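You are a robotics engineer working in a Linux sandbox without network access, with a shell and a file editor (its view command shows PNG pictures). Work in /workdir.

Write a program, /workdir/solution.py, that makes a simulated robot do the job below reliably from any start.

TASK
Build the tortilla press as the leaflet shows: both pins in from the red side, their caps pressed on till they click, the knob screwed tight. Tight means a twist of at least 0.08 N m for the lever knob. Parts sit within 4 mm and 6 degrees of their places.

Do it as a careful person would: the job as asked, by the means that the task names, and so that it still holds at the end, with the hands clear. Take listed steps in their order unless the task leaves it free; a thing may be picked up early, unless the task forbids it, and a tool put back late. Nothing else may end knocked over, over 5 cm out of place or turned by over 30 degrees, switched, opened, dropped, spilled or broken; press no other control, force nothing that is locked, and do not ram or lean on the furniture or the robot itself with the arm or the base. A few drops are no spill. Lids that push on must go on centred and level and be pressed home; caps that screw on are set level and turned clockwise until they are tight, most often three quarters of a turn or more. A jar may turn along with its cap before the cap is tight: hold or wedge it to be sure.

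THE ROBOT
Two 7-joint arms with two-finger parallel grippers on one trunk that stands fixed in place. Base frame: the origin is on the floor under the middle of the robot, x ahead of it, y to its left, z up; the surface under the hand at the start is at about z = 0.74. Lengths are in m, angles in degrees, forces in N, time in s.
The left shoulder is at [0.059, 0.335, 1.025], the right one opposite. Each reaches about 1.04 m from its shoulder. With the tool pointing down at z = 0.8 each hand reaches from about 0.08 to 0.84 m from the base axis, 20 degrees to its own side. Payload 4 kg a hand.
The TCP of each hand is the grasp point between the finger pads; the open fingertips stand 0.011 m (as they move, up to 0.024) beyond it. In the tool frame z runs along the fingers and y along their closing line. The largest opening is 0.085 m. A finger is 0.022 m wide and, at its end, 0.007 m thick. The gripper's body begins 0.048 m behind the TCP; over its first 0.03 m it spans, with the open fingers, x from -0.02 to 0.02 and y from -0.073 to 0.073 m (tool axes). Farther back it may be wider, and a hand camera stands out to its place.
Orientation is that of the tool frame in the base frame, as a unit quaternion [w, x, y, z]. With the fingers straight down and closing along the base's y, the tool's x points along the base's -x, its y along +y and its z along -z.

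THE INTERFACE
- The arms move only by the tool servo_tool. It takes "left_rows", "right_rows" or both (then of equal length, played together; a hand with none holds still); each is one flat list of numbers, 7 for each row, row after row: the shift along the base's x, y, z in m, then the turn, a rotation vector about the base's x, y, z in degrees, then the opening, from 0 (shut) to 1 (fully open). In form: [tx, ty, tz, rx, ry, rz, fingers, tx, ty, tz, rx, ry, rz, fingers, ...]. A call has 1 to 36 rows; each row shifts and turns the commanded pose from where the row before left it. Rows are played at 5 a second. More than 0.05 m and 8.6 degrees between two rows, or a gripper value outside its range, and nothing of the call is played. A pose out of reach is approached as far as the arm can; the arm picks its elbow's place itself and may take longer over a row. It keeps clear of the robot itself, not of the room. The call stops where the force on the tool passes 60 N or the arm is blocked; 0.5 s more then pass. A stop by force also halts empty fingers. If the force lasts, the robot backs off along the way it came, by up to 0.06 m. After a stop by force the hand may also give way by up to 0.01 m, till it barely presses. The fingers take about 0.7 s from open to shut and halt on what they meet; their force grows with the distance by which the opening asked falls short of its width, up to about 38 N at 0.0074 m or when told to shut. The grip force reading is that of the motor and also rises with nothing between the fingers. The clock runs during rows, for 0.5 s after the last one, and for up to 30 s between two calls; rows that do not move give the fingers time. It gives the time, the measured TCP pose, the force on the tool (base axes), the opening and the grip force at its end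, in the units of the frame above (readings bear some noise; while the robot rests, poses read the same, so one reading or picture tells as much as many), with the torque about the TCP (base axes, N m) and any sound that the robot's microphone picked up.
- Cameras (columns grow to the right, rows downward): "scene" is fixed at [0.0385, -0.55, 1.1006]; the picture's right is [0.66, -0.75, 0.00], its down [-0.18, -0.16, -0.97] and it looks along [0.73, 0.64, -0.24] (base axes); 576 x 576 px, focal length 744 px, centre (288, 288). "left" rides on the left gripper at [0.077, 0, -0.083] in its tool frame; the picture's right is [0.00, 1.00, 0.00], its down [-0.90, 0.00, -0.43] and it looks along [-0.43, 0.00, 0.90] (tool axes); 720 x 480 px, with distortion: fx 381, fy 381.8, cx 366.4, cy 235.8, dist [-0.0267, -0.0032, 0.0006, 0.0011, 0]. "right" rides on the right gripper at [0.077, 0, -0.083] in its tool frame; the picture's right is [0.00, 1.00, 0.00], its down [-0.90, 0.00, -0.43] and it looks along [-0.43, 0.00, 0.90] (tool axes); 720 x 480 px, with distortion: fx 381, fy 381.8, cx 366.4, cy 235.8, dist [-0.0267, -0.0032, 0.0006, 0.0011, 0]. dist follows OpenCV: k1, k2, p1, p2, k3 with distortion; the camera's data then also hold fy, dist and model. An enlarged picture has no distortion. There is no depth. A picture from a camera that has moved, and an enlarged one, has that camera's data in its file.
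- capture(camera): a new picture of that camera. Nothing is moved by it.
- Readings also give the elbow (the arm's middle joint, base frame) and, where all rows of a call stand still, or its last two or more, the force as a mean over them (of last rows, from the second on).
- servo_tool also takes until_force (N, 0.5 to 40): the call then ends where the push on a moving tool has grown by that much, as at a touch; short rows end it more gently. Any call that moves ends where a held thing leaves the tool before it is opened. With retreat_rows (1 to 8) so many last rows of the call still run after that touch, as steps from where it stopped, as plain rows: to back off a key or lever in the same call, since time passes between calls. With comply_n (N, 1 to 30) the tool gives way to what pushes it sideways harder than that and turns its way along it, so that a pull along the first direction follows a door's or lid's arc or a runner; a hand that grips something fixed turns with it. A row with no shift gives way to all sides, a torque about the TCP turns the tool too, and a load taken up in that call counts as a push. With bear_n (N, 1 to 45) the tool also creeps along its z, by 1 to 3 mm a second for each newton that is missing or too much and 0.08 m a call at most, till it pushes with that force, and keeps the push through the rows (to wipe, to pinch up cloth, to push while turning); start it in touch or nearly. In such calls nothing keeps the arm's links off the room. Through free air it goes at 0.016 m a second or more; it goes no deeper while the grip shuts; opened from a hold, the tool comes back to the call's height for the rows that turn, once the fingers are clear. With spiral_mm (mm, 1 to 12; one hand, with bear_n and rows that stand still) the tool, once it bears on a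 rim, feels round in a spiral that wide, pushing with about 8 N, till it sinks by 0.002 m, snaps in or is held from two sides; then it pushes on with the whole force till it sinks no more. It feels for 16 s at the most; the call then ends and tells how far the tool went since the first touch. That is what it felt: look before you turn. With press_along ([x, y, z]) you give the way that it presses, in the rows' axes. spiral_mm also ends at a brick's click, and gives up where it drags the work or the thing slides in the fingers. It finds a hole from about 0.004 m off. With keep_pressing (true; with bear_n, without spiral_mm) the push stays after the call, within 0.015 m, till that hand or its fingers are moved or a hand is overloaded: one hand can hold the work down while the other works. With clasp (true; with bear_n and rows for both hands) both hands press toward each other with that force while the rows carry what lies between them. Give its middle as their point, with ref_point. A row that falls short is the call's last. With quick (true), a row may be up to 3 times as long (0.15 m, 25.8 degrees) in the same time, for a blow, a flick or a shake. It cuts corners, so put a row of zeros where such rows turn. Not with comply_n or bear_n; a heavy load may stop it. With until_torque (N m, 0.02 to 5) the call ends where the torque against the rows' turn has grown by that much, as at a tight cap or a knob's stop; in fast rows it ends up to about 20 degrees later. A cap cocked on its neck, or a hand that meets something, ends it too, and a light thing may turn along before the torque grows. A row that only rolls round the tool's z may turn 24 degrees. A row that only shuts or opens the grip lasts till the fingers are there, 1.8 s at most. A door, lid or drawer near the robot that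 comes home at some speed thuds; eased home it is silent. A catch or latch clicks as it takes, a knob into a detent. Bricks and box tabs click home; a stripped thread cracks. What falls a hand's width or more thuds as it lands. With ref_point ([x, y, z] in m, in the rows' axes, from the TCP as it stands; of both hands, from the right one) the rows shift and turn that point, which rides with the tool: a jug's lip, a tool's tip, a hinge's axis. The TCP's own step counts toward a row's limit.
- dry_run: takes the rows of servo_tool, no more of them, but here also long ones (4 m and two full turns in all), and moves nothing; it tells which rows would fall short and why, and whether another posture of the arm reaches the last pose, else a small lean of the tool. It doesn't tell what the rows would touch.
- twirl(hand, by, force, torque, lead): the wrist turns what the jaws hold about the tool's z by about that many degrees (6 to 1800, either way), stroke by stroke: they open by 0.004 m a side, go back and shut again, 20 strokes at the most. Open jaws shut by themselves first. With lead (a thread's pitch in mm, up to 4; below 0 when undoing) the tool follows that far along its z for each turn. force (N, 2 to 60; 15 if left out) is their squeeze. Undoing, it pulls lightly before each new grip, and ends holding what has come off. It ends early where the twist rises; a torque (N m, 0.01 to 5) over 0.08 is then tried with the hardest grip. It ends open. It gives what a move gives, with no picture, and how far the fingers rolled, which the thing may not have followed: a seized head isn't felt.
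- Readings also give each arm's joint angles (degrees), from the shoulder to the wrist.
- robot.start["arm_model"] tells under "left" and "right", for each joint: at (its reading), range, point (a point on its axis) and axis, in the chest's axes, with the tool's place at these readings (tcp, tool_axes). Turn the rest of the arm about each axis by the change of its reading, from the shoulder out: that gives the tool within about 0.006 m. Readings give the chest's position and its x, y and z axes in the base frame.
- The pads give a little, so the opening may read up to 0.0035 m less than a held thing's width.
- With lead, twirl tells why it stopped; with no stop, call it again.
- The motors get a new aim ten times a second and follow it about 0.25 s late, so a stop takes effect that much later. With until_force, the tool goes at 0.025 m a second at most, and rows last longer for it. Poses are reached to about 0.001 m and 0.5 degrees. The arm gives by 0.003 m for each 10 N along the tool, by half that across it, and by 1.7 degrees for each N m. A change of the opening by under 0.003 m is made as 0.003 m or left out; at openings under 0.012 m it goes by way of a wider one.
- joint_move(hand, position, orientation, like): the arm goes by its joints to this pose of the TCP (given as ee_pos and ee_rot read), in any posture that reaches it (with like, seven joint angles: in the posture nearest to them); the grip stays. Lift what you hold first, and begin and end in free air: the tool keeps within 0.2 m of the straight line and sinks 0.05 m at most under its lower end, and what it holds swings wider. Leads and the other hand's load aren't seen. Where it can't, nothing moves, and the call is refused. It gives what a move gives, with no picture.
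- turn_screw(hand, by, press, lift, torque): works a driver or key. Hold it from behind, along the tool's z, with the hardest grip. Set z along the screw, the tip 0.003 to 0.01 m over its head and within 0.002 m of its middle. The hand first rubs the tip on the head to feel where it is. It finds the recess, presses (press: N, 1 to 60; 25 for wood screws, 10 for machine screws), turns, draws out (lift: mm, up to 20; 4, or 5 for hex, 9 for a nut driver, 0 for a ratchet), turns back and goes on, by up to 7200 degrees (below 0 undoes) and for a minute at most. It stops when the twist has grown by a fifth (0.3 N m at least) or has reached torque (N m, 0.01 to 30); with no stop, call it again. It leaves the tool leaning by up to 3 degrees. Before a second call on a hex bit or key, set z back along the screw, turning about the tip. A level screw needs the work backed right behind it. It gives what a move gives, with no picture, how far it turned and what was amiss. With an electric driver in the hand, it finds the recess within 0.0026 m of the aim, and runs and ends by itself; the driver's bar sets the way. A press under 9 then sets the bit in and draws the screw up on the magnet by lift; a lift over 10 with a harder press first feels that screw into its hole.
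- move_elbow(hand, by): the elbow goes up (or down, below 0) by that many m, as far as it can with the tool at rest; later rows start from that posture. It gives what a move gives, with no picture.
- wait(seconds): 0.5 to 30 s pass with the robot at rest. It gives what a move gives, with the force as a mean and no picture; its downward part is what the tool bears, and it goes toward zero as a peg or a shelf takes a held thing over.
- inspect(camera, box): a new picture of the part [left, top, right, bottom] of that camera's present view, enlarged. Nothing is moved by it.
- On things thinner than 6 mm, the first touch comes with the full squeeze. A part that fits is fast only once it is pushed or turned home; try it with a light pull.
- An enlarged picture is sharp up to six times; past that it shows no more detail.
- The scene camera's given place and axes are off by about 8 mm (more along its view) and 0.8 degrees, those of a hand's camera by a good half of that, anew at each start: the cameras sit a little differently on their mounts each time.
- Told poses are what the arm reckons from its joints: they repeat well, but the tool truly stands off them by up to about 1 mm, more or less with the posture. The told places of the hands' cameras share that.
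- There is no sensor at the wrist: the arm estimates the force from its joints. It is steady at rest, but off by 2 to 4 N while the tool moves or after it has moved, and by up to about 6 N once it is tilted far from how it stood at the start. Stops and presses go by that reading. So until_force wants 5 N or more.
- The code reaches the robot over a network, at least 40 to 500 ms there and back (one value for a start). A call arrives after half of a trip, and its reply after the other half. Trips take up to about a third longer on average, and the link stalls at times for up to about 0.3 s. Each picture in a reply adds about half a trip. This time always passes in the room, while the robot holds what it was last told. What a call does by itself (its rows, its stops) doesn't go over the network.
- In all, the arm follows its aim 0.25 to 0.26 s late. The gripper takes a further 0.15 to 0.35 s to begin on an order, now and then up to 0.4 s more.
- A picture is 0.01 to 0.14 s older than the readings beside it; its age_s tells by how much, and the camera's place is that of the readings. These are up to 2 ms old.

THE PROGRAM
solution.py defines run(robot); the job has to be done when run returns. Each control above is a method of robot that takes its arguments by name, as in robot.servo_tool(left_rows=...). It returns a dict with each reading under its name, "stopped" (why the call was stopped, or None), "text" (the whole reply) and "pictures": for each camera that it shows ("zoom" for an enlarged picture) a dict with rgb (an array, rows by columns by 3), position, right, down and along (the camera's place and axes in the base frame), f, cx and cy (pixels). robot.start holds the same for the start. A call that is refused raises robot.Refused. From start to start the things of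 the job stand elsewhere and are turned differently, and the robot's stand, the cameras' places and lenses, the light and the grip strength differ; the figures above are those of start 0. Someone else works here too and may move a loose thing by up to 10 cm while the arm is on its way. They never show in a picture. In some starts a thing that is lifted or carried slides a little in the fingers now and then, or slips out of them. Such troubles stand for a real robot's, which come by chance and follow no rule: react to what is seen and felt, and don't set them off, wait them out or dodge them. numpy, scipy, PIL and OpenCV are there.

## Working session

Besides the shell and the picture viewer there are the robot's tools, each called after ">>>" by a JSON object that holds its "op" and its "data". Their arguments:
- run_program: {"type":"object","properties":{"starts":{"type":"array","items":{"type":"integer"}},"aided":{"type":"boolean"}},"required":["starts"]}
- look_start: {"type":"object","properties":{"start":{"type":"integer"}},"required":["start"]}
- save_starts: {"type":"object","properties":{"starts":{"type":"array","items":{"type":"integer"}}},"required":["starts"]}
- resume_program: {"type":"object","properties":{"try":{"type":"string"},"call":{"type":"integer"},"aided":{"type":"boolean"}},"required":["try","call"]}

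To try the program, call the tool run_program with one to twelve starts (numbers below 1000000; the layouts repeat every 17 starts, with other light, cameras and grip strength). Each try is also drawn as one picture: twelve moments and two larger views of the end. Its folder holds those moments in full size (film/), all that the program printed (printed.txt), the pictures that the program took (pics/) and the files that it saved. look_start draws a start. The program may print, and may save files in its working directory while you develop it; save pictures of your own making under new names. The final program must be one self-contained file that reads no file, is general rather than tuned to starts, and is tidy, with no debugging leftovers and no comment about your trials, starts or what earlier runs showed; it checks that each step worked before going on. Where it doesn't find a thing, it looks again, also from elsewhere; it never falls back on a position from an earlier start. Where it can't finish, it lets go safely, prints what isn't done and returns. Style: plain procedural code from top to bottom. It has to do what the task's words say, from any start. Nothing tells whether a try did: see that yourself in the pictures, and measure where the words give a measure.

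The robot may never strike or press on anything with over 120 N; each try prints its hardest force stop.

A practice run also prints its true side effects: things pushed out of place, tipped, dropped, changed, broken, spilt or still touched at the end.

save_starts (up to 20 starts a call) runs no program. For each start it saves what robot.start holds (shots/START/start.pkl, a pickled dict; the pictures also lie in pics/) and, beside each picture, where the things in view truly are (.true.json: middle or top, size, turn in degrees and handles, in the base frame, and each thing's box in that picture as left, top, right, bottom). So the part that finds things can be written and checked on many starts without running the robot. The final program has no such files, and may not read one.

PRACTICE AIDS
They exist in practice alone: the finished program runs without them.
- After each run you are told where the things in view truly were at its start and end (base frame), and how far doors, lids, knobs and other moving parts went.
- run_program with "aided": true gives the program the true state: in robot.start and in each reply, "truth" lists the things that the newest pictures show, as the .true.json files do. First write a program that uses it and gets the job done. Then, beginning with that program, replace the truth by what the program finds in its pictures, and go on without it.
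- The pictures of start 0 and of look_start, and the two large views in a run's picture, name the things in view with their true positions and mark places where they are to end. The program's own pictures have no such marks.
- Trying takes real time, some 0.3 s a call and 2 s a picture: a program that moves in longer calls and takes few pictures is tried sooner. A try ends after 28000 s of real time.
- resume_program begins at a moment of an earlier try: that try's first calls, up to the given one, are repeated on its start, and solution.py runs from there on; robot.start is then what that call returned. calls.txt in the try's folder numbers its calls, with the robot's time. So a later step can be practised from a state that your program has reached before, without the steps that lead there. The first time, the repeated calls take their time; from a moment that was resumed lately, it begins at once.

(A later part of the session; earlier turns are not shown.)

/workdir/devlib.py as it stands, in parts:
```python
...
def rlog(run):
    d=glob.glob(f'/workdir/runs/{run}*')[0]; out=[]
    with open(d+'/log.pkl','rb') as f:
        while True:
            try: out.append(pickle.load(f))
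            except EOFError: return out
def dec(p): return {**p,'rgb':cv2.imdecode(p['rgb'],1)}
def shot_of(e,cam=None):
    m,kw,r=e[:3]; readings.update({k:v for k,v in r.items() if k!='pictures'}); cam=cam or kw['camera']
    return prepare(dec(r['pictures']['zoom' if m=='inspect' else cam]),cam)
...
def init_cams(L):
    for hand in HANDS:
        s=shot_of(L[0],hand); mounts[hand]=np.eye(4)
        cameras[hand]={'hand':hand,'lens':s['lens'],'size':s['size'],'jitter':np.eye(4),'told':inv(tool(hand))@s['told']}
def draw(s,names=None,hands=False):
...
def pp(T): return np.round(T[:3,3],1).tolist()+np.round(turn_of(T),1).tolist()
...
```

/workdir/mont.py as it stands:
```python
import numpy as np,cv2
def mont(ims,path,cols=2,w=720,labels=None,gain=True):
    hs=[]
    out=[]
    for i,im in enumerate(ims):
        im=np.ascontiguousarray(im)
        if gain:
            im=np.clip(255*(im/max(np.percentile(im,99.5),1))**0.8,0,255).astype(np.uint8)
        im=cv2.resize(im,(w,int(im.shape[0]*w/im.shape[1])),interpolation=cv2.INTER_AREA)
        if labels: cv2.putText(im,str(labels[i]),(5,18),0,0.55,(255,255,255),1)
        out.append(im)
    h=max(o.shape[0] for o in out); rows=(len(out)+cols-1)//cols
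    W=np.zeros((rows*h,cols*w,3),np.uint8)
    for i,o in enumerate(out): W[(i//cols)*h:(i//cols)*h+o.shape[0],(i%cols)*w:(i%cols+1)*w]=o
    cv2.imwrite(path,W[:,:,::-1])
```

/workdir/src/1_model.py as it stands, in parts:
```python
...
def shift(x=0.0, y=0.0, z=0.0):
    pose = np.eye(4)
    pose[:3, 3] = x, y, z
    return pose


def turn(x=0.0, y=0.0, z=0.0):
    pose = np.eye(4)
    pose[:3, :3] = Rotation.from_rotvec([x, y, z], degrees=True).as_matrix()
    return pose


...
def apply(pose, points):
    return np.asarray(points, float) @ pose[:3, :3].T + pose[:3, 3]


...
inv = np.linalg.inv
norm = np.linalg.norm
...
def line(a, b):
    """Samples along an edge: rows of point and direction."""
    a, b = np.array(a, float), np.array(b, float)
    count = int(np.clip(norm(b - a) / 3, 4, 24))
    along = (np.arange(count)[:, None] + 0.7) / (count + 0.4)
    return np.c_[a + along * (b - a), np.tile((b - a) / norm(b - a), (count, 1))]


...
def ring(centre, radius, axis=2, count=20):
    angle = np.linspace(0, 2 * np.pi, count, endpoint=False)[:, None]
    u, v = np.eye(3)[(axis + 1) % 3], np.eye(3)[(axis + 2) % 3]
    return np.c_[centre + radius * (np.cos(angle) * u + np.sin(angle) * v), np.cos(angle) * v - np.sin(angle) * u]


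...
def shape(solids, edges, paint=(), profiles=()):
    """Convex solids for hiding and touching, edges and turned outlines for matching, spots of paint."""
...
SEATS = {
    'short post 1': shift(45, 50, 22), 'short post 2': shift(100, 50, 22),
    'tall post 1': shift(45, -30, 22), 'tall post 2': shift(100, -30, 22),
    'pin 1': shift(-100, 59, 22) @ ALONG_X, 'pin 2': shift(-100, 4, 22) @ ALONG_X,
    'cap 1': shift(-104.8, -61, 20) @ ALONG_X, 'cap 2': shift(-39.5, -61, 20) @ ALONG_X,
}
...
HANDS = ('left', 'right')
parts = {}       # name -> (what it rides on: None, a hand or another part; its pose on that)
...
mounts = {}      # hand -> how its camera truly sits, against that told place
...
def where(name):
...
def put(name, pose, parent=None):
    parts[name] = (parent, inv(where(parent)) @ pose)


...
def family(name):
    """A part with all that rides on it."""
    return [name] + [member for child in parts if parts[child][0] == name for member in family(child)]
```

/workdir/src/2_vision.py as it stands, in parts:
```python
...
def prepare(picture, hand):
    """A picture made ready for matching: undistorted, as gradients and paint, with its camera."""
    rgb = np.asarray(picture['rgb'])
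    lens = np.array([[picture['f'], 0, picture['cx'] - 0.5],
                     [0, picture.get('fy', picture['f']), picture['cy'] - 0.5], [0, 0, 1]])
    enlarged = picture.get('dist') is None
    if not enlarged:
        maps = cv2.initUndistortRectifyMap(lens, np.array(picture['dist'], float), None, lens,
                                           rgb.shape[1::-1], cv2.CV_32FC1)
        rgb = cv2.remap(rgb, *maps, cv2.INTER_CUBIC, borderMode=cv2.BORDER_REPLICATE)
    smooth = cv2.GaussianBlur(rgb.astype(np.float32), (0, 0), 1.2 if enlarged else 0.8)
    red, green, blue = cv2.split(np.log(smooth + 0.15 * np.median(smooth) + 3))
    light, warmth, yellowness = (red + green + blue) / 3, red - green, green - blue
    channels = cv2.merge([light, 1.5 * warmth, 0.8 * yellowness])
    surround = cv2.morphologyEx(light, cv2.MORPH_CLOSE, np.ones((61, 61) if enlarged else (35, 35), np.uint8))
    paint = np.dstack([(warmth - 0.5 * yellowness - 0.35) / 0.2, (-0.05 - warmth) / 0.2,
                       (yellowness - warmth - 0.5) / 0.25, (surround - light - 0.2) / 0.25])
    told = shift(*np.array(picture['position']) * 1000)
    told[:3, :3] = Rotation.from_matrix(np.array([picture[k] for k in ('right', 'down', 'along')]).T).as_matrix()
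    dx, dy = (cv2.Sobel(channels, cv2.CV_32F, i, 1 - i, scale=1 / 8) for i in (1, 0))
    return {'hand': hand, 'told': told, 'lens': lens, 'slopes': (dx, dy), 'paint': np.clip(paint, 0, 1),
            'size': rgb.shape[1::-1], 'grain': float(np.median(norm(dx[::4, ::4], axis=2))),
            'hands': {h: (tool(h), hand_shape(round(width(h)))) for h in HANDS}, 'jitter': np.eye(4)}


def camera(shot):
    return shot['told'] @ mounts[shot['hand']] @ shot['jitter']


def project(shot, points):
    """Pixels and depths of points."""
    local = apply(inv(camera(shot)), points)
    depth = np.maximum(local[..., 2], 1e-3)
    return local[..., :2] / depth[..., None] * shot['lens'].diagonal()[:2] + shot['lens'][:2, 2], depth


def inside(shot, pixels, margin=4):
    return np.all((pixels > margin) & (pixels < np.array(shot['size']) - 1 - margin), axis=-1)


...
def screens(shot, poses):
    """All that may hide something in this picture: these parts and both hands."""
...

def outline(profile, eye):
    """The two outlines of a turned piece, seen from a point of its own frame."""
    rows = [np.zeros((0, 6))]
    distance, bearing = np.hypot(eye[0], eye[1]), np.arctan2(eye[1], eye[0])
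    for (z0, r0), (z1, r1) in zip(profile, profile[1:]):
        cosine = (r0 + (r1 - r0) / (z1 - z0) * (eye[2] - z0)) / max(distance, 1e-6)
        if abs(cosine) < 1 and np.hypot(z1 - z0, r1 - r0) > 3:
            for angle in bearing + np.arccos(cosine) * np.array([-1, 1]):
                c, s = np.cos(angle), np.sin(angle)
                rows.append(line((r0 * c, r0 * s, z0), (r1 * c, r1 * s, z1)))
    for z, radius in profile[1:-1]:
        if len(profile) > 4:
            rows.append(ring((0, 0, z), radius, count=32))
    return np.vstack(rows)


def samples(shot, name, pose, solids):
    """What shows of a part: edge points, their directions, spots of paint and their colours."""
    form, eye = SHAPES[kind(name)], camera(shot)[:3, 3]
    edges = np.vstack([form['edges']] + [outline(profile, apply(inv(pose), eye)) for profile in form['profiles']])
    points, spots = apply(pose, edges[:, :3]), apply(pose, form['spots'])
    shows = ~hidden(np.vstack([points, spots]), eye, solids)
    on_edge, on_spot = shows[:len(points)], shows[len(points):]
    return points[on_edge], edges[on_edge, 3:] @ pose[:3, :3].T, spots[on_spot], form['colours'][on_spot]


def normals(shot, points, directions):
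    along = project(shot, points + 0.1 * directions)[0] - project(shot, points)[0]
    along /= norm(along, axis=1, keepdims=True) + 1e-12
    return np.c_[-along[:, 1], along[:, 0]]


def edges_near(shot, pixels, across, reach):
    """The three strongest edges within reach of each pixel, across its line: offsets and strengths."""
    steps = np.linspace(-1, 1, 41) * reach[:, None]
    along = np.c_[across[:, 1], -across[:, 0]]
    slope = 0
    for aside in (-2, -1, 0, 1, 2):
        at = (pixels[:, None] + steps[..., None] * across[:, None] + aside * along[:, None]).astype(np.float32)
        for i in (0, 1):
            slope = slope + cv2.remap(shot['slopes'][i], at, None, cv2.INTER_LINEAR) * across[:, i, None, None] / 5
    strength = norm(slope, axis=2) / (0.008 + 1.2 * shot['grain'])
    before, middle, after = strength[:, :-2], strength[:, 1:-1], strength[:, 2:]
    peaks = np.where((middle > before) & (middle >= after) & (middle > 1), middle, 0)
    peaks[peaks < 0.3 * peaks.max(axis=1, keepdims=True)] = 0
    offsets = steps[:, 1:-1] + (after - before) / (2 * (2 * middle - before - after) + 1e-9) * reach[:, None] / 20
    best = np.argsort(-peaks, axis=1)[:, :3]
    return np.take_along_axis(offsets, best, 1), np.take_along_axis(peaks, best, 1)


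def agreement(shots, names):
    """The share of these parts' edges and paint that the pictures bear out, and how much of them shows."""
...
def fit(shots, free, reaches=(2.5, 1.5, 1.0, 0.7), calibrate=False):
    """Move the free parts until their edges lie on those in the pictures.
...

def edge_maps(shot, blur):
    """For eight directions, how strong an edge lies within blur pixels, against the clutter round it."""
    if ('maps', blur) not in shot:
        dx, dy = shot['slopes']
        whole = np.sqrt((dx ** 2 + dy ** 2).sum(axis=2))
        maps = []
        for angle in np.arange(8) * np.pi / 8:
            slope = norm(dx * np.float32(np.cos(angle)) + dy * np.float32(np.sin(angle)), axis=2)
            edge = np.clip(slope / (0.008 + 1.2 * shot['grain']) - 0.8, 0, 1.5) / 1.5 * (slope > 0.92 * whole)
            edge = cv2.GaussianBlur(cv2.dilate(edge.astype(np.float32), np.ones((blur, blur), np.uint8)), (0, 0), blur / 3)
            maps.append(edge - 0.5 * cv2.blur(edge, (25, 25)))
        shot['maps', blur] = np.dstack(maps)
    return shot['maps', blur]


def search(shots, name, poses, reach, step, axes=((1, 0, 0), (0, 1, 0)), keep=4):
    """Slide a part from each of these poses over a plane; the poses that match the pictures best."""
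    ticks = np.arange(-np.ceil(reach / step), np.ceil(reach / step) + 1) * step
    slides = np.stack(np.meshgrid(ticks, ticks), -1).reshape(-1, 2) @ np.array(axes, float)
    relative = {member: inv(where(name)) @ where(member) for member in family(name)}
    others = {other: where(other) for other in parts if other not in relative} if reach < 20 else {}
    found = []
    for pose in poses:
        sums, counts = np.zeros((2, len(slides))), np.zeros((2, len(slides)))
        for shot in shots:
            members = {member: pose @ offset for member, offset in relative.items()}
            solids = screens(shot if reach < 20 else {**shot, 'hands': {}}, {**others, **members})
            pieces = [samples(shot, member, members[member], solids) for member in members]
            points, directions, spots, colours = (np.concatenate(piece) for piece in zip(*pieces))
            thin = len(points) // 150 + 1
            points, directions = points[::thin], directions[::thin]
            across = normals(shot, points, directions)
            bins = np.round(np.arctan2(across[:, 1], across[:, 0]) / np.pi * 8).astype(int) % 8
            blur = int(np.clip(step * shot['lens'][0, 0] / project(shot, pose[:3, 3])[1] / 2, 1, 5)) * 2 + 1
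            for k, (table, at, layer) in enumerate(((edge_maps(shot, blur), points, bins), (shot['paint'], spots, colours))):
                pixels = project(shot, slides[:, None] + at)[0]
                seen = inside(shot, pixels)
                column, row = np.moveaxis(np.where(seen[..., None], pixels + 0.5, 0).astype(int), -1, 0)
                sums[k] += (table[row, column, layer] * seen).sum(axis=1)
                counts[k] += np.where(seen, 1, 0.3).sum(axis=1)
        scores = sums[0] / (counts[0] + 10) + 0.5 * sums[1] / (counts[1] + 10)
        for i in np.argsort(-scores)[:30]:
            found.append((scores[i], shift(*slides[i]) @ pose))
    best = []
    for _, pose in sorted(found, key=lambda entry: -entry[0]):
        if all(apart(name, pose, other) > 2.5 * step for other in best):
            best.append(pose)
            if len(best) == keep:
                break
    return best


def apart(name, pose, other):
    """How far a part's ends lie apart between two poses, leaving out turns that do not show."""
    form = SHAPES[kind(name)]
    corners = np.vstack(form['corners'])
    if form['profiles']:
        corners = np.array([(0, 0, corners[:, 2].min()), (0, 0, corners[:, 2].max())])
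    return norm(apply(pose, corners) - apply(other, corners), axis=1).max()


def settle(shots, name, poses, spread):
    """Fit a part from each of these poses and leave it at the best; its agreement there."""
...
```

View /workdir/pics/m0.png

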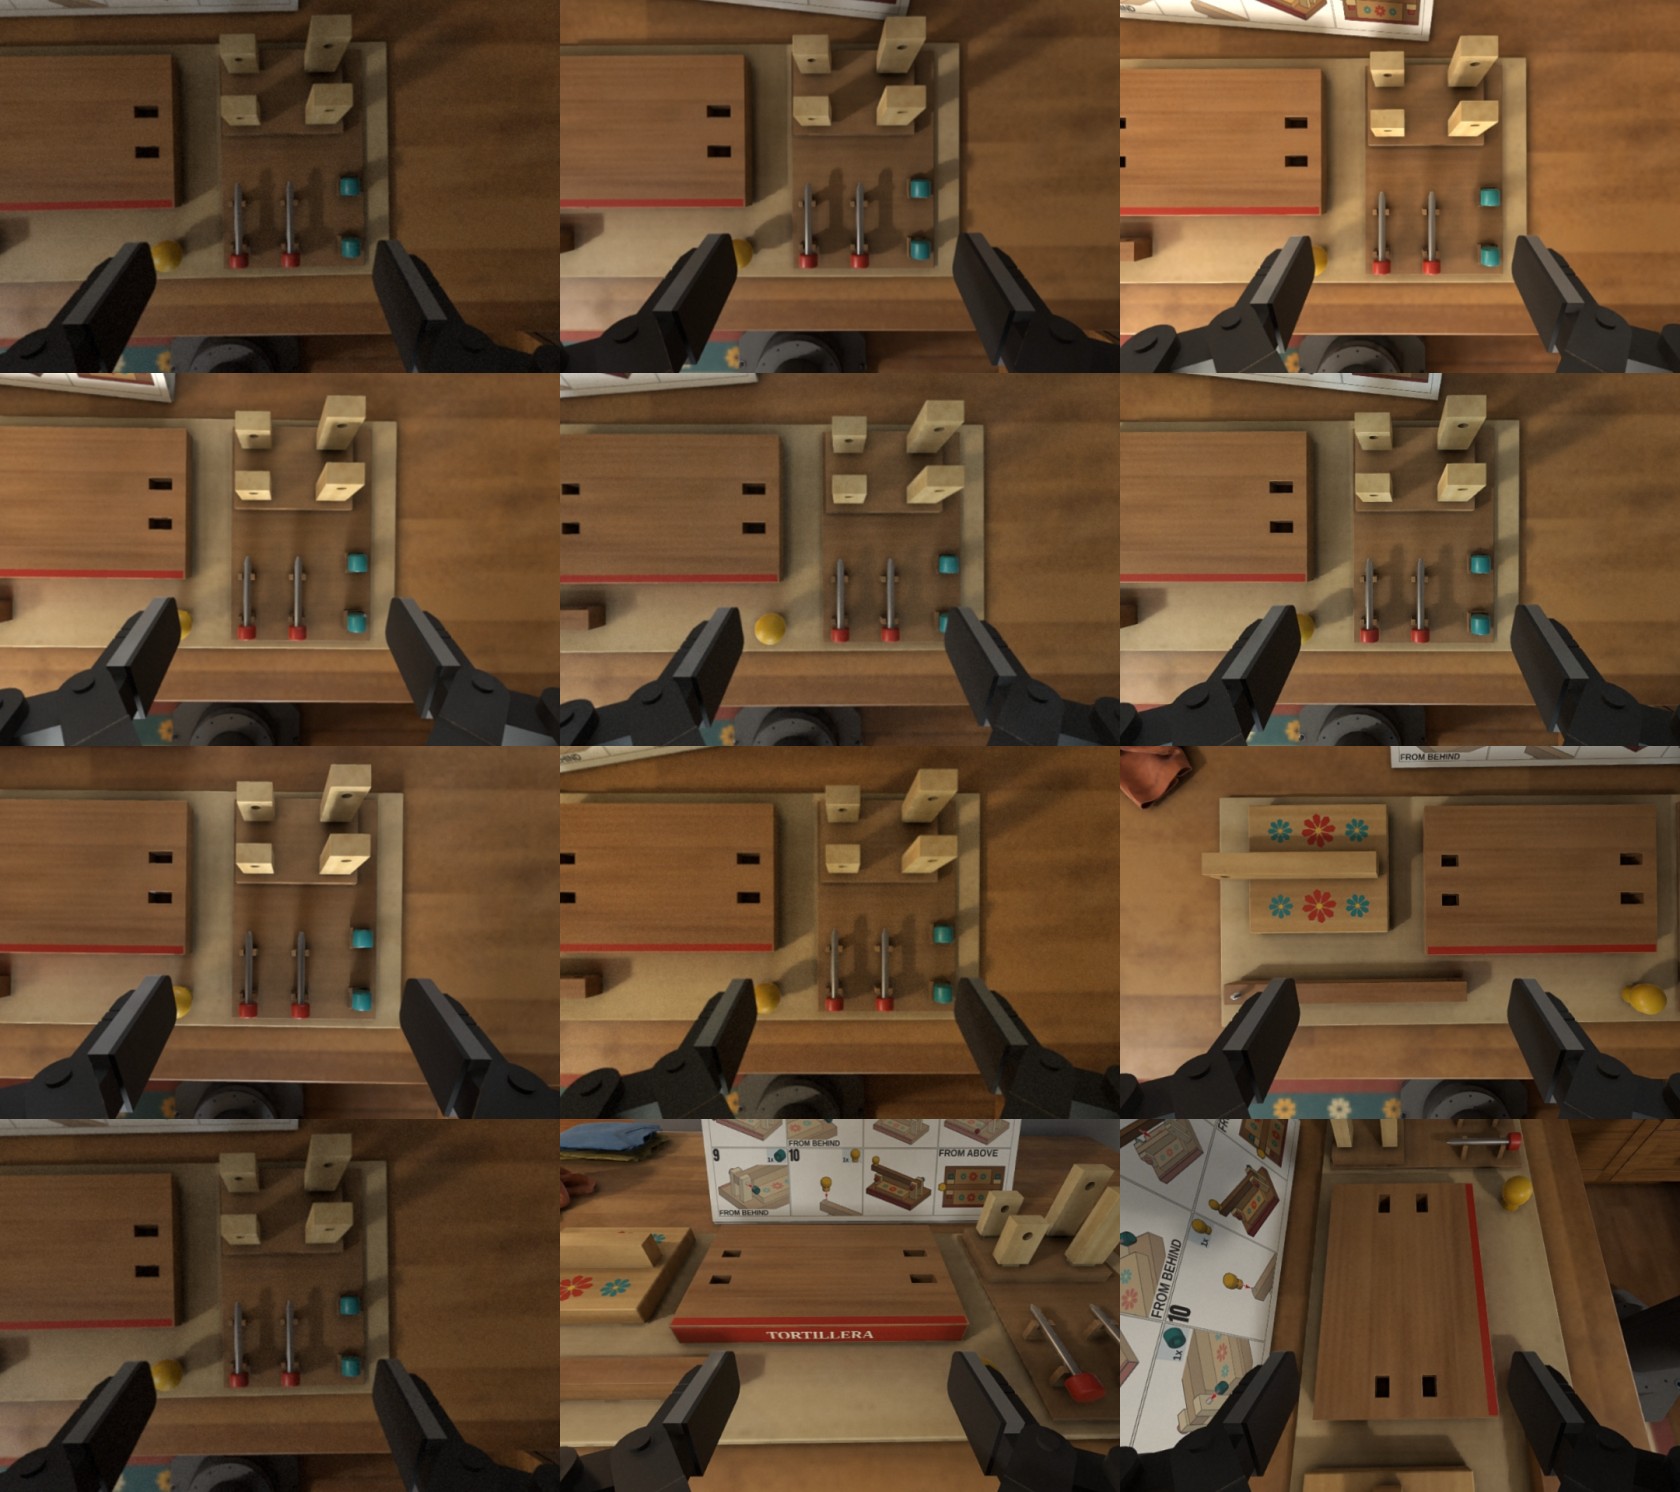

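```bash
cd /workdir && python - <<'E'
s=open('devlib.py').read()
s=s.replace("            except EOFError: return out","""            except EOFError: break
    R={}
    for e in out:
        R.update({k:v for k,v in e[2].items() if k.startswith(('left_','right_','clock'))}); e[2].update(R)
    return out""")
open('devlib.py','w').write(s)
s=open('src/2_vision.py').read()
a=s.index('def search('); b=s.index('def apart(')
s=s[:a]+'''def search(shots, name, poses, reach, step, axes=((1, 0, 0), (0, 1, 0)), keep=4):
    """Slide a part from each of these poses over a plane; the poses that match the pictures best."""
    ticks = [np.arange(-np.ceil(limit / step), np.ceil(limit / step) + 1) * step for limit in reach]
    slides = np.stack(np.meshgrid(*ticks), -1).reshape(-1, 2) @ np.array(axes, float)
    relative = {member: inv(where(name)) @ where(member) for member in family(name)}
    local = max(reach) < 20
    others = {other: where(other) for other in parts if other not in relative} if local else {}
    found = []
    for pose in poses:
        sums, counts = np.zeros((2, len(slides))), np.zeros((2, len(slides)))
        for shot in shots:
            members = {member: pose @ offset for member, offset in relative.items()}
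            solids = screens(shot if local else {**shot, 'hands': {}}, {**others, **members})
            pieces = [samples(shot, member, members[member], solids) for member in members]
            points, directions, spots, colours = (np.concatenate(piece) for piece in zip(*pieces))
            thin = len(points) // 120 + 1
            points, directions = points[::thin], directions[::thin]
            across = normals(shot, points, directions)
            bins = np.round(np.arctan2(across[:, 1], across[:, 0]) / np.pi * 8).astype(int) % 8
            blur = int(np.clip(step * shot['lens'][0, 0] / project(shot, pose[:3, 3])[1] / 2, 1, 5)) * 2 + 1
            for k, (table, at, layer) in enumerate(((edge_maps(shot, blur), points, bins), (shot['paint'], spots, colours))):
                total, seen = sweep(shot, table, at, layer, slides)
                sums[k] += total
                counts[k] += seen + 0.3 * (len(at) - seen)
        scores = sums[0] / (counts[0] + 10) + 0.5 * sums[1] / (counts[1] + 10)
        for i in np.argsort(-scores)[:30]:
            found.append((scores[i], shift(*slides[i]) @ pose))
    best = []
    for _, pose in sorted(found, key=lambda entry: -entry[0]):
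        if all(apart(name, pose, other) > 2.5 * step for other in best):
            best.append(pose)
            if len(best) == keep:
                break
    return best


'''+s[b:]
s=s.replace('def search(shots','''def sweep(shot, table, points, layers, slides):
    """For each slide of the points, the sum of a table's values under them and how many are in the picture."""
    matrix = shot['lens'] @ inv(camera(shot))[:3]
    at, by = (points @ matrix[:, :3].T + matrix[:, 3]).astype(np.float32), (slides @ matrix[:, :3].T).astype(np.float32)
    depth = np.maximum(by[:, 2:] + at[:, 2], 1)
    column, row = (((by[:, i, None] + at[:, i]) / depth + 0.5).astype(np.int32) for i in (0, 1))
    columns, rows = shot['size']
    seen = (column > 2) & (column < columns - 3) & (row > 2) & (row < rows - 3)
    index = ((row * columns + column) * table.shape[2] + layers.astype(np.int32)) * seen
    return (table.ravel()[index] * seen).sum(axis=1), seen.sum(axis=1)


def search(shots''')
open('src/2_vision.py','w').write(s)
E
cat > t1.py <<'E'
from devlib import *
FLAT=[5,5,.3,.1,.1,3]
for st in [int(a) for a in sys.argv[1:]]:
    L=rlog(f'011_start{st}'); init_cams(L); parts.clear()
    S=[shot_of(e) for e in L if e[0]=='capture']
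    t=time.time(); put('base',shift(700,0,774))
    c=search(S[:1],'base',[shift(700,30,774)@turn(z=a) for a in range(-21,22,3)],(150,200),5)
    print(st,'search',round(time.time()-t,1),[pp(x) for x in c[:2]])
    t=time.time(); sc=settle(S[:1],'base',c,[5,5,5,.3,.3,3]); print(' settle',round(time.time()-t,1),round(sc,2),pp(where('base')))
    t=time.time()
    fit(S,{'base':[8,8,5,.2,.2,2]},reaches=(12,8,5,3,2,1.2,.8,.7),calibrate=True)
    print(' calib',round(time.time()-t,1),pp(where('base')),[round(agreement([s],['base']),2) for s in S]); print('  ',{h:pp(mounts[h]) for h in HANDS}, 'jit',np.round([np.abs(s['jitter'][:3,3]).max() for s in S],2))
    B=where('base')
    for name in ('holder','plate','lever','knob'):
        put(name,B@shift(0,0,-26))
        if name=='holder':
            for n,T in SEATS.items(): parts[n]=('holder',T)
        t=time.time()
        side={'holder':[S[1]],'plate':[S[0]],'lever':[S[0]],'knob':S[:2]}[name]
        c=search(S[:2],name,[B@shift(-30,0,-26)@turn(z=a) for a in ((0,) if name=='knob' else (-6,-3,0,3,6))],(150,380),4)
        t1=time.time()-t
        sc=[settle(S[:2],name,[x],FLAT) for x in c]; settle(S[:2],name,[c[np.argmax(sc)]],FLAT)
        print(' ',name,round(t1,1),round(time.time()-t,1),np.round(sc,2),pp(inv(B)@where(name)))
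    if st==int(sys.argv[1]): mont([draw(s) for s in S[:6]],'pics/m0.png',gain=False)
E
python t1.py 0 2 3
```

```text
0 search 0.2 [[710.0, 75.0, 774.0, 0.0, 0.0, 0.0], [715.0, 70.0, 774.0, 0.0, 0.0, 3.0]]
 settle 0.1 0.76 [711.7, 74.0, 770.5, -0.0, 0.1, 0.6]
 calib 0.3 [712.1, 70.4, 772.8, 0.1, 0.2, 0.7] [0.84, 0.84, 0.85, 0.84, 0.84, 0.84, 0.86, 0.87]
   {'left': [-0.9, 2.4, -1.3, 0.4, 0.5, -0.1], 'right': [7.1, -0.8, 4.6, -0.1, 0.6, 0.4]} jit [0.09 0.07 0.16 0.16 0.14 0.06 0.14 0.07]
  holder 0.6 1.5 [0.82 0.48 0.23 0.3 ] [-30.1, -249.7, -25.6, 0.0, 0.0, -0.2]
  plate 0.3 0.5 [0.85 0.85 0.51 0.63] [14.7, 240.2, -26.2, -0.0, 0.0, -0.1]
  lever 0.1 0.3 [0.31 0.35 0.31 0.3 ] [109.0, -39.4, -25.4, -0.0, -0.0, 0.3]
  knob 0.0 0.2 [0.54 0.51 0.1  0.16] [-130.2, -115.4, -26.1, 0.0, -0.0, -0.0]
2 search 0.2 [[710.0, 75.0, 774.0, 0.0, 0.0, 0.0], [710.0, 90.0, 774.0, 0.0, 0.0, 0.0]]
 settle 0.1 0.93 [709.4, 72.4, 766.8, -0.0, -0.0, -0.1]
 calib 0.3 [710.0, 69.6, 772.9, 0.1, 0.1, -0.1] [0.92, 0.91, 0.84, 0.82, 0.81, 0.8, 0.9, 0.87]
   {'left': [1.3, -0.4, -3.9, 0.1, 0.3, 0.1], 'right': [1.5, 2.3, 4.3, -0.4, -0.6, 0.5]} jit [0.1  0.09 0.08 0.05 0.1  0.03 0.12 0.16]
  holder 0.5 1.5 [0.86 0.5  0.33 0.26] [-29.1, -249.9, -25.4, 0.0, 0.0, -0.1]
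  plate 0.3 0.6 [0.83 0.68 0.58 0.22] [15.0, 240.1, -26.6, -0.0, 0.0, -0.1]
  lever 0.2 0.3 [0.33 0.42 0.3  0.31] [-65.5, -6.0, -26.0, -0.0, -0.0, 1.4]
  knob 0.0 0.3 [0.63 0.09 0.49 0.07] [-130.2, -115.7, -25.8, 0.0, -0.0, -0.0]
3 search 0.2 [[710.0, 65.0, 774.0, 0.0, 0.0, 0.0], [710.0, 50.0, 774.0, 0.0, 0.0, 0.0]]
 settle 0.1 0.75 [709.7, 65.8, 775.4, 0.0, -0.0, 0.2]
 calib 0.3 [708.3, 62.4, 773.6, 0.1, 0.1, 0.1] [0.77, 0.87, 0.77, 0.85, 0.79, 0.81, 0.85, 0.84]
   {'left': [0.3, -1.2, 5.5, -0.2, 0.6, 0.1], 'right': [-3.9, 0.0, -7.8, 0.4, -0.0, 0.1]} jit [0.05 0.12 0.22 0.07 0.2  0.19 0.17 0.16]
  holder 0.5 1.4 [0.88 0.51 0.36 0.36] [-29.4, -249.5, -25.7, -0.0, 0.0, -0.1]
  plate 0.3 0.5 [0.9  0.37 0.42 0.37] [14.7, 239.7, -26.1, -0.0, 0.0, 0.0]
  lever 0.2 0.3 [0.5  0.19 0.34 0.48] [-97.9, 214.0, -26.4, 0.0, 0.0, 0.2]
  knob 0.0 0.2 [0.56 0.12 0.09 0.24] [-130.4, -116.3, -26.0, 0.0, -0.0, 0.0]
```

```bash
cd /workdir && cat > t2.py <<'E'
from devlib import *
FLAT=[5,5,.3,.1,.1,3]
ims=[]
for st in (0,2):
    L=rlog(f'011_start{st}'); init_cams(L); parts.clear()
    S=[shot_of(e) for e in L if e[0]=='capture']
    put('base',shift(700,0,774))
    settle(S[:1],'base',search(S[:1],'base',[shift(700,30,774)@turn(z=a) for a in range(-21,22,3)],(150,200),5),[5,5,5,.3,.3,3])
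    fit(S,{'base':[8,8,5,.2,.2,2]},reaches=(12,8,5,3,2,1.2,.8,.7),calibrate=True)
    B=where('base'); put('lever',B@shift(-120,211.7,-26)); print(settle(S[:2],'lever',[where('lever')],FLAT),pp(inv(B)@where('lever')))
    put('knob',B@shift(-130,-115,-26))
    ims+=[draw(S[0])[200:400,80:720],(np.dstack([edge_maps(S[0],3)[200:400,80:720,k] for k in (0,4,2)]).clip(0,1)*255).astype(np.uint8)]
ims+=[(S[0]['paint'][...,:3]*255).astype(np.uint8),(S[1]['paint'][...,:3]*255).astype(np.uint8)]
mont(ims[:4],'pics/m0.png',cols=1,w=1280,gain=False); mont(ims[4:],'pics/m1.png',cols=2,w=640,gain=False)
E
python t2.py
```

```text
0.8333333333333334 [-119.8, 211.3, -26.0, -0.0, 0.0, 0.0]
0.8712121212121212 [-119.6, 211.1, -26.0, -0.0, 0.0, 0.0]
```

View /workdir/pics/m0.png

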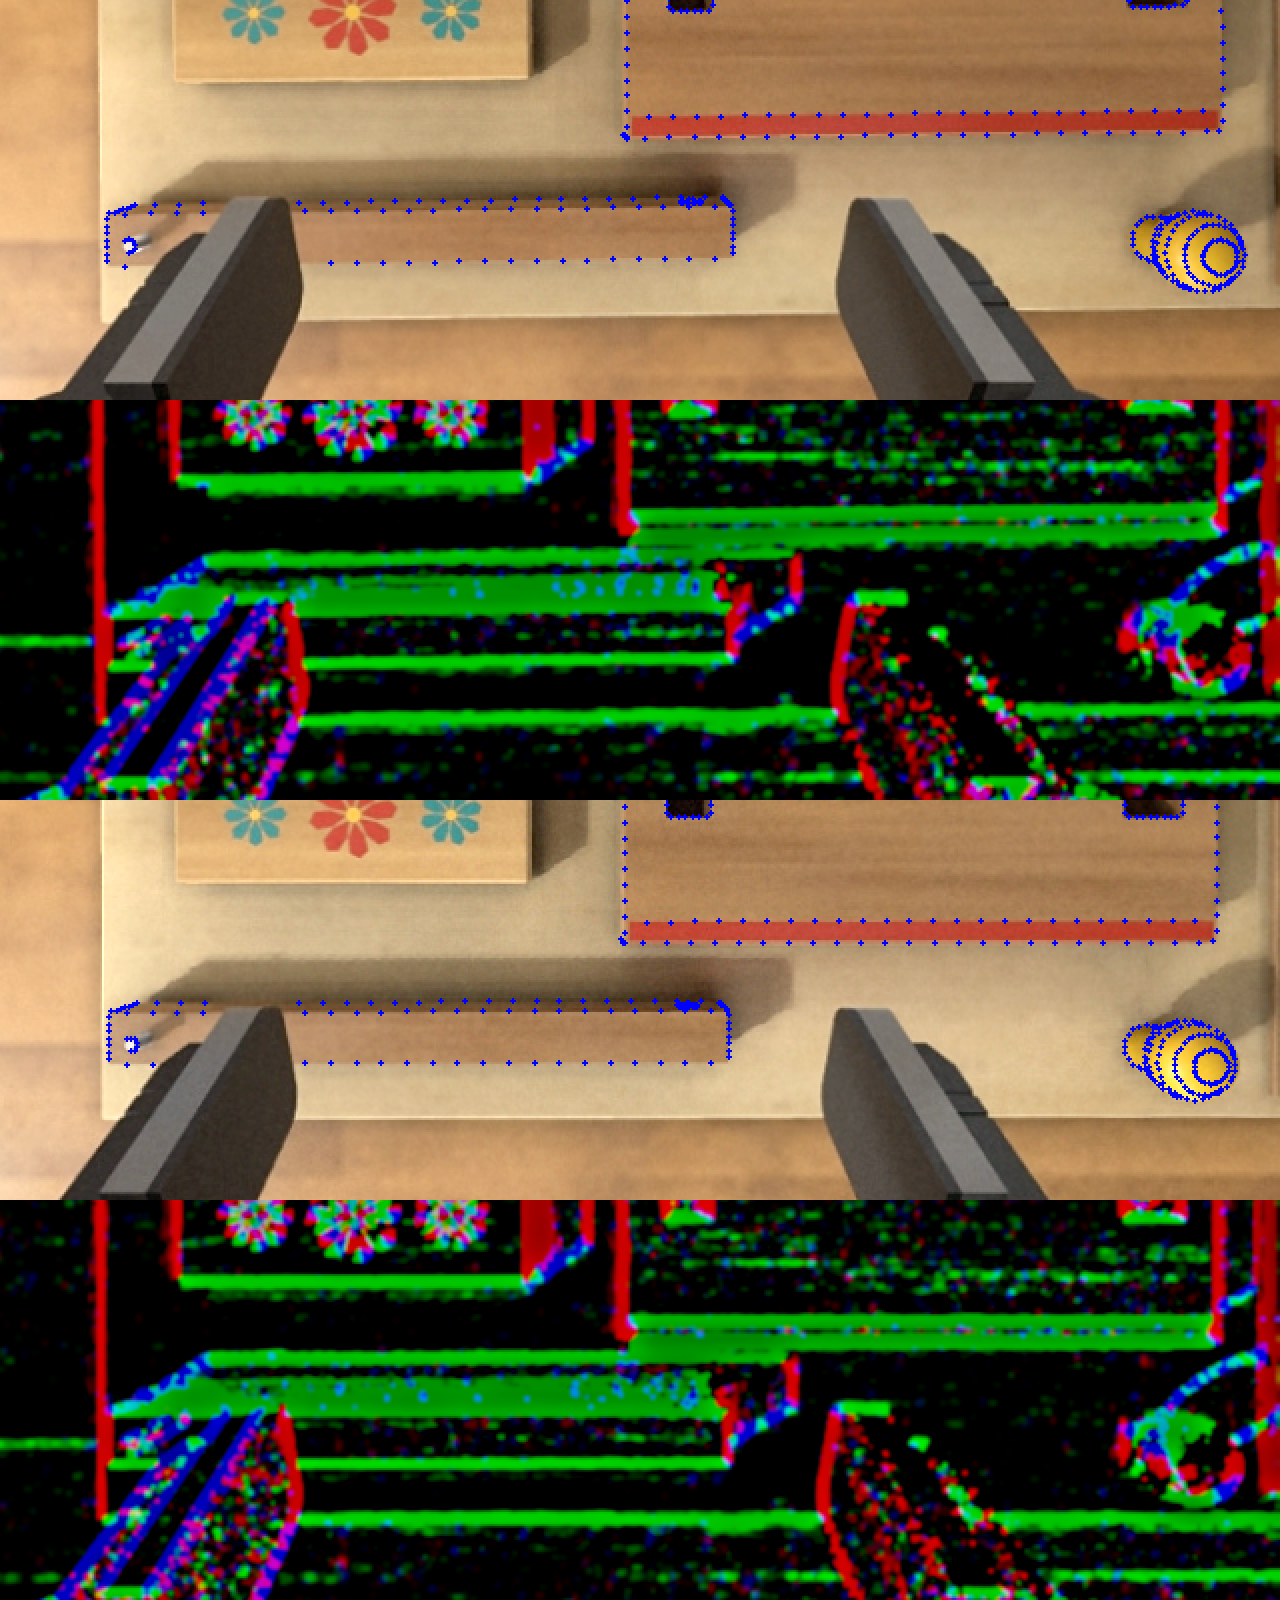

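View /workdir/pics/m1.png

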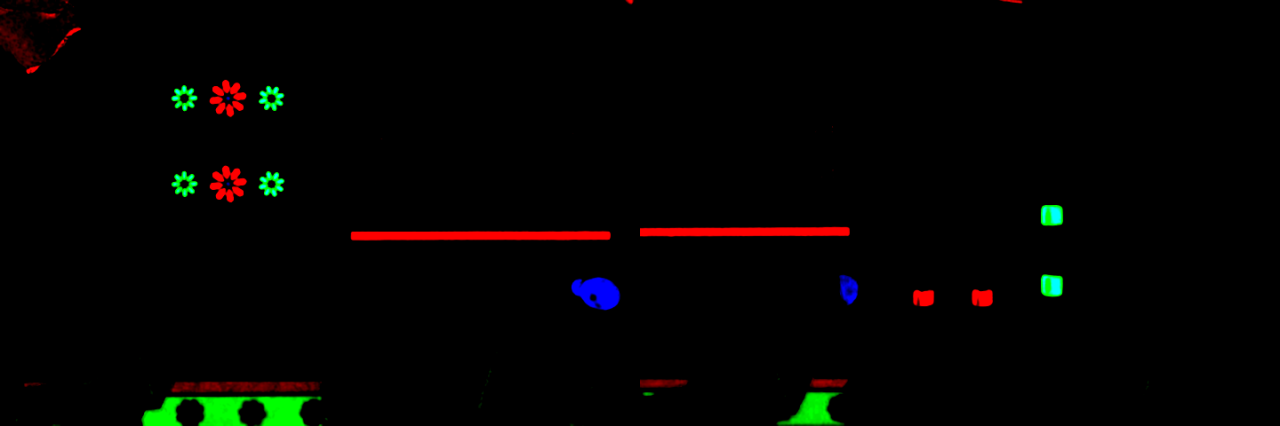

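```bash
cd /workdir && python - <<'E'
s=open('src/2_vision.py').read()
a=s.index('def outline('); b=s.index('def samples(')
s=s[:a]+'''def outline(profile, eye):
    """The outline of a turned piece, seen from a point of its own frame."""
    rows, fronts = [], []
    around = ring((0, 0, 0), 1, count=28)
    distance, bearing = np.hypot(eye[0], eye[1]), np.arctan2(eye[1], eye[0])
    for (z0, r0), (z1, r1) in zip(profile, profile[1:]):
        level = r0 + (r1 - r0) / (z1 - z0) * (eye[2] - z0)
        fronts.append(around[:, :2] @ eye[:2] > level)
        if abs(level) < distance and z1 - z0 > 4:
            for angle in bearing + np.arccos(level / distance) * np.array([-1, 1]):
                c, s = np.cos(angle), np.sin(angle)
                rows.append(line((r0 * c, r0 * s, z0), (r1 * c, r1 * s, z1)))
    for (z, radius), below, above in zip(profile[1:], fronts, fronts[1:]):
        rows.append(ring((0, 0, z), radius, count=28)[below != above])
    return np.vstack(rows + [np.zeros((0, 6))])


'''+s[b:]
a=s.index('def edge_maps('); b=s.index('def apart(')
s=s[:a]+'''def edge_maps(shot, blur):
    """For eight directions, how strong an edge lies within blur pixels, against the clutter round it."""
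    if blur not in shot['maps']:
        dx, dy = shot['slopes']
        whole = np.sqrt((dx ** 2 + dy ** 2).sum(axis=2))
        maps = []
        for angle in np.arange(8) * np.pi / 8:
            c, s = np.float32([np.cos(angle), np.sin(angle)])
            slope = norm(dx * c + dy * s, axis=2)
            beside = np.maximum(*(np.roll(slope, (round(k * s), round(k * c)), (0, 1)) for k in (-2, 2)))
            edge = np.clip(slope / shot['grain'] - 0.8, 0, 1.5) / 1.5 * (slope > 0.92 * whole) * (slope > 1.1 * beside)
            edge = cv2.GaussianBlur(cv2.dilate(edge, np.ones((blur, blur), np.uint8)), (0, 0), blur / 3)
            maps.append(edge - 0.5 * cv2.blur(edge, (25, 25)))
        shot['maps'][blur] = np.dstack(maps)
    return shot['maps'][blur]


def open_view(shot):
    """Which pixels the hands leave free."""
    mask = np.zeros(shot['size'][::-1], np.uint8)
    mask[3:-3, 3:-3] = 1
    for pose, form in shot['hands'].values():
        for corners in form['corners']:
            pixels, depth = project(shot, apply(pose, corners))
            if depth.min() > 10:
                cv2.fillConvexPoly(mask, cv2.convexHull(pixels.astype(np.int32)), 0)
    return mask


def sweep(shot, table, mask, points, layers, slides):
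    """For each slide of the points, the sum of a table's values under them and how many of them show."""
    matrix = shot['lens'] @ inv(camera(shot))[:3]
    at, by = np.float32(points @ matrix[:, :3].T + matrix[:, 3]), np.float32(slides @ matrix[:, :3].T)
    depth = np.maximum(by[:, 2:] + at[:, 2], 1)
    column, row = (np.clip((by[:, i, None] + at[:, i]) / depth + 0.5, 0, shot['size'][i] - 1).astype(np.int32) for i in (0, 1))
    seen = mask[row, column]
    return (table[row, column, layers] * seen).sum(axis=1), seen.sum(axis=1)


def search(shots, name, poses, reach, step, axes=((1, 0, 0), (0, 1, 0)), keep=6):
    """Slide a part from each of these poses over a plane; the poses that match the pictures best."""
    ticks = np.arange(-np.ceil(reach / step), np.ceil(reach / step) + 1) * step
    slides = np.stack(np.meshgrid(ticks, ticks), -1).reshape(-1, 2) @ np.array(axes, float)
    relative = {member: inv(where(name)) @ where(member) for member in family(name)}
    near = reach < 20
    others = {other: where(other) for other in parts if other not in relative and near}
    masks = [open_view({**shot, 'hands': {}} if near else shot) for shot in shots]
    found = []
    for pose in poses:
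        members = {member: pose @ offset for member, offset in relative.items()}
        sums, counts = np.zeros((2, len(slides))), np.zeros((2, len(slides)))
        for shot, mask in zip(shots, masks):
            solids = screens(shot if near else {**shot, 'hands': {}}, {**others, **members})
            pieces = [samples(shot, member, members[member], solids) for member in members]
            points, directions, spots, colours = (np.concatenate(piece) for piece in zip(*pieces))
            across = normals(shot, points, directions)
            bins = np.round(np.arctan2(across[:, 1], across[:, 0]) / np.pi * 8).astype(int) % 8
            blur = int(np.clip(step * shot['lens'][0, 0] / project(shot, pose[:3, 3])[1] / 2, 1, 5)) * 2 + 1
            for k, (table, at, layers) in enumerate(((edge_maps(shot, blur), points, bins), (shot['paint'], spots, colours))):
                total, seen = sweep(shot, table, mask, at, layers, slides)
                sums[k] += total
                counts[k] += seen + 0.3 * (len(at) - seen)
        scores = sums[0] / (counts[0] + 10) + 0.5 * sums[1] / (counts[1] + 10)
        found += [(scores[i], shift(*slides[i]) @ pose) for i in np.argsort(-scores)[:12]]
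    best = []
    for _, pose in sorted(found, key=lambda entry: -entry[0]):
        if len(best) < keep and all(apart(name, pose, other) > 2.5 * step for other in best):
            best.append(pose)
    return best


def tiled(poses, reach_x, reach_y):
    """Copies of the poses, 120 apart, that a search with a reach of 60 joins up."""
    xs, ys = (np.arange(-round(reach / 120), round(reach / 120) + 1) * 120 for reach in (reach_x, reach_y))
    return [shift(x, y) @ pose for pose in poses for x in xs for y in ys]


'''+s[b:]
s=s.replace("(yellowness - warmth - 0.5) / 0.25,","(yellowness - abs(warmth) - 0.5) / 0.25,")
s=s.replace("'grain': float(np.median(norm(dx[::4, ::4], axis=2))),","'grain': 0.008 + 1.2 * float(np.median(norm(dx[::4, ::4], axis=2))),")
s=s.replace("/ (0.008 + 1.2 * shot['grain'])","/ shot['grain']").replace("'jitter': np.eye(4)}","'jitter': np.eye(4), 'maps': {}}")
open('src/2_vision.py','w').write(s)
E
cat > t1.py <<'E'
from devlib import *
FLAT=[5,5,.3,.1,.1,3]
for st in [int(a) for a in sys.argv[1:]]:
    L=rlog(f'011_start{st}'); init_cams(L); parts.clear()
    S=[shot_of(e) for e in L if e[0]=='capture']
    t=time.time(); put('base',shift(700,0,774))
    c=search(S[:2],'base',tiled([shift(700,0,774)@turn(z=a) for a in range(-21,22,3)],120,240),60,5)
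    sc=settle(S[:1],'base',c,[5,5,5,.3,.3,3])
    fit(S,{'base':[8,8,3,.1,.1,2]},reaches=(12,8,5,3,2,1.2,.8,.7),calibrate=True)
    print(st,' calib',round(time.time()-t,1),round(sc,2),pp(where('base')),min([round(agreement([s],['base']),2) for s in S]))
    B=where('base')
    for name in ('holder','plate','lever','knob'):
        put(name,B@shift(0,0,-26))
        if name=='holder':
            for n,T in SEATS.items(): parts[n]=('holder',T)
        t=time.time()
        c=search(S[:2],name,tiled([B@shift(-30,0,-26)@turn(z=a) for a in ((0,) if name=='knob' else (-6,-3,0,3,6))],120,360),60,4)
        t1=time.time()-t
        sc=[settle(S[:2],name,[x],FLAT) for x in c]; settle(S[:2],name,[c[np.argmax(sc)]],FLAT)
        print('   ',name,round(t1,1),round(time.time()-t,1),np.round(sc,2),pp(inv(B)@where(name)))
    if st==int(sys.argv[1]):
        ims=[]
        for s in S:
            u=project(s,apply(where('knob'),(0,0,18)))[0].astype(int)
            if inside(s,u,25):
                z={**s}; im=s['rgb'][max(u[1]-40,0):u[1]+40,max(u[0]-40,0):u[0]+40]; im=cv2.resize(im,None,fx=6,fy=6,interpolation=cv2.INTER_CUBIC)
                P=samples(s,'knob',where('knob'),screens(s,{n:where(n) for n in parts}))[0]
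                for q in (project(s,P)[0]-np.maximum(u-40,0)+.5)*6: cv2.circle(im,(int(q[0]),int(q[1])),2,(0,0,255),-1)
                ims.append(im)
        mont(ims,'pics/m0.png',cols=4,w=400)
E
python t1.py 3 0 2 4 5 6 7 8
```

```text
3  calib 2.5 0.75 [708.3, 62.4, 773.7, 0.0, 0.0, 0.1] 0.77
    holder 5.5 6.8 [0.87 0.51 0.52 0.3  0.35 0.22] [-29.3, -249.3, -25.7, -0.0, 0.0, -0.1]
    plate 1.3 1.7 [0.89 0.36 0.43 0.24 0.27 0.46] [14.8, 239.7, -26.1, -0.0, 0.0, 0.0]
    lever 0.6 0.9 [0.82 0.58 0.59 0.47 0.47 0.53] [-119.5, 211.3, -26.3, -0.0, 0.0, 0.2]
    knob 0.1 0.3 [0.96 0.   0.   0.   0.   0.  ] [-130.2, -115.9, -25.9, -0.0, -0.0, -0.0]
0  calib 2.5 0.76 [712.1, 70.3, 772.8, 0.0, 0.2, 0.7] 0.83
    holder 5.5 6.8 [0.82 0.48 0.33 0.28 0.2  0.29] [-30.2, -249.5, -25.8, -0.0, 0.0, -0.2]
    plate 1.3 1.7 [0.85 0.43 0.5  0.4  0.63 0.45] [14.7, 240.2, -26.1, -0.0, 0.0, -0.1]
    lever 0.6 0.8 [0.35 0.86 0.25 0.48 0.31 0.42] [-119.9, 211.4, -26.4, 0.0, 0.0, 0.1]
    knob 0.1 0.3 [0.79 0.39 0.   0.   0.   0.  ] [-130.1, -115.5, -26.2, 0.0, -0.0, -0.0]
2  calib 2.4 0.93 [710.0, 69.6, 772.8, 0.1, 0.0, -0.1] 0.78
    holder 5.3 6.6 [0.85 0.49 0.49 0.26 0.21 0.19] [-29.0, -249.5, -25.7, -0.0, 0.0, -0.0]
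    plate 1.4 1.8 [0.83 0.58 0.47 0.25 0.45 0.25] [14.9, 240.1, -26.4, -0.0, 0.0, -0.1]
    lever 0.6 0.8 [0.89 0.3  0.27 0.57 0.59 0.38] [-119.8, 211.5, -26.4, -0.0, 0.0, 0.0]
    knob 0.1 0.3 [0.85 0.   0.03 0.   0.   0.  ] [-130.3, -115.8, -25.9, 0.0, -0.0, -0.0]
4  calib 2.4 0.62 [711.2, 69.1, 773.4, 0.1, 0.0, 0.0] 0.66
    holder 5.7 7.1 [0.86 0.41 0.53 0.25 0.26 0.2 ] [-29.8, -249.2, -25.7, -0.0, 0.0, -0.1]
    plate 1.4 1.8 [0.91 0.66 0.44 0.4  0.4  0.23] [15.4, 240.2, -26.3, 0.0, 0.0, -0.0]
    lever 0.7 0.9 [0.86 0.5  0.17 0.29 0.11 0.48] [-119.1, 211.6, -26.4, -0.0, 0.0, -0.0]
    knob 0.1 0.3 [0.88 0.25 0.   0.   0.   0.  ] [-130.0, -115.6, -25.8, 0.0, -0.0, 0.0]
5  calib 2.6 0.71 [711.9, 33.6, 772.7, 0.0, 0.1, -0.0] 0.77
    holder 5.9 7.3 [0.84 0.54 0.43 0.29 0.24 0.23] [-29.4, -249.2, -25.9, 0.0, 0.0, -0.0]
    plate 1.4 1.8 [1.   0.77 0.5  0.36 0.25 0.43] [14.7, 239.8, -26.0, -0.0, 0.0, -0.1]
    lever 0.6 0.8 [0.81 0.64 0.57 0.61 0.5  0.69] [-119.6, 211.2, -26.2, -0.0, 0.0, 0.1]
    knob 0.1 0.3 [0.8 0.  0.  0.  0.  0. ] [-130.4, -115.6, -26.1, 0.0, 0.0, 0.0]
6  calib 2.4 0.76 [710.2, 69.3, 773.2, -0.1, 0.1, -0.1] 0.74
    holder 5.2 6.5 [0.87 0.52 0.54 0.27 0.2  0.24] [-29.0, -249.7, -26.4, -0.0, 0.0, -0.0]
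    plate 1.3 1.7 [0.79 0.6  0.3  0.32 0.19 0.24] [14.3, 240.1, -25.5, -0.0, 0.0, -0.0]
    lever 0.6 0.8 [0.89 0.55 0.34 0.17 0.5  0.57] [-119.9, 211.5, -25.8, -0.0, 0.0, 0.2]
    knob 0.1 0.3 [0.87 0.29 0.   0.01 0.   0.  ] [-130.4, -115.9, -26.3, 0.0, -0.0, -0.0]
7  calib 2.4 0.69 [710.7, 68.7, 773.3, -0.1, 0.1, -0.3] 0.73
    holder 5.2 6.5 [0.85 0.51 0.48 0.27 0.2  0.31] [-29.2, -249.7, -26.5, -0.0, 0.0, 0.0]
    plate 1.3 1.7 [0.87 0.88 0.49 0.3  0.17 0.33] [14.6, 240.2, -25.4, 0.0, 0.0, 0.3]
    lever 0.7 0.8 [0.83 0.25 0.38 0.09 0.66 0.22] [-120.0, 211.4, -25.8, 0.0, 0.0, 0.2]
    knob 0.1 0.3 [0.86 0.27 0.   0.   0.   0.  ] [-130.9, -116.1, -26.3, 0.0, 0.0, -0.0]
8  calib 2.5 0.68 [711.0, 45.6, 771.8, -0.1, 0.1, -0.1] 0.63
    holder 5.3 6.6 [0.82 0.86 0.41 0.34 0.24 0.33] [-30.1, -249.7, -26.4, -0.0, 0.0, -0.3]
    plate 1.3 1.7 [0.88 0.78 0.88 0.27 0.21 0.28] [14.0, 240.7, -25.3, 0.0, 0.0, 0.0]
    lever 0.6 0.8 [0.84 0.57 0.59 0.48 0.47 0.46] [-120.7, 212.0, -25.7, 0.0, -0.0, 0.1]
    knob 0.1 0.3 [0.67 0.   0.   0.   0.   0.  ] [-131.7, -117.1, -26.3, 0.0, 0.0, 0.0]
```

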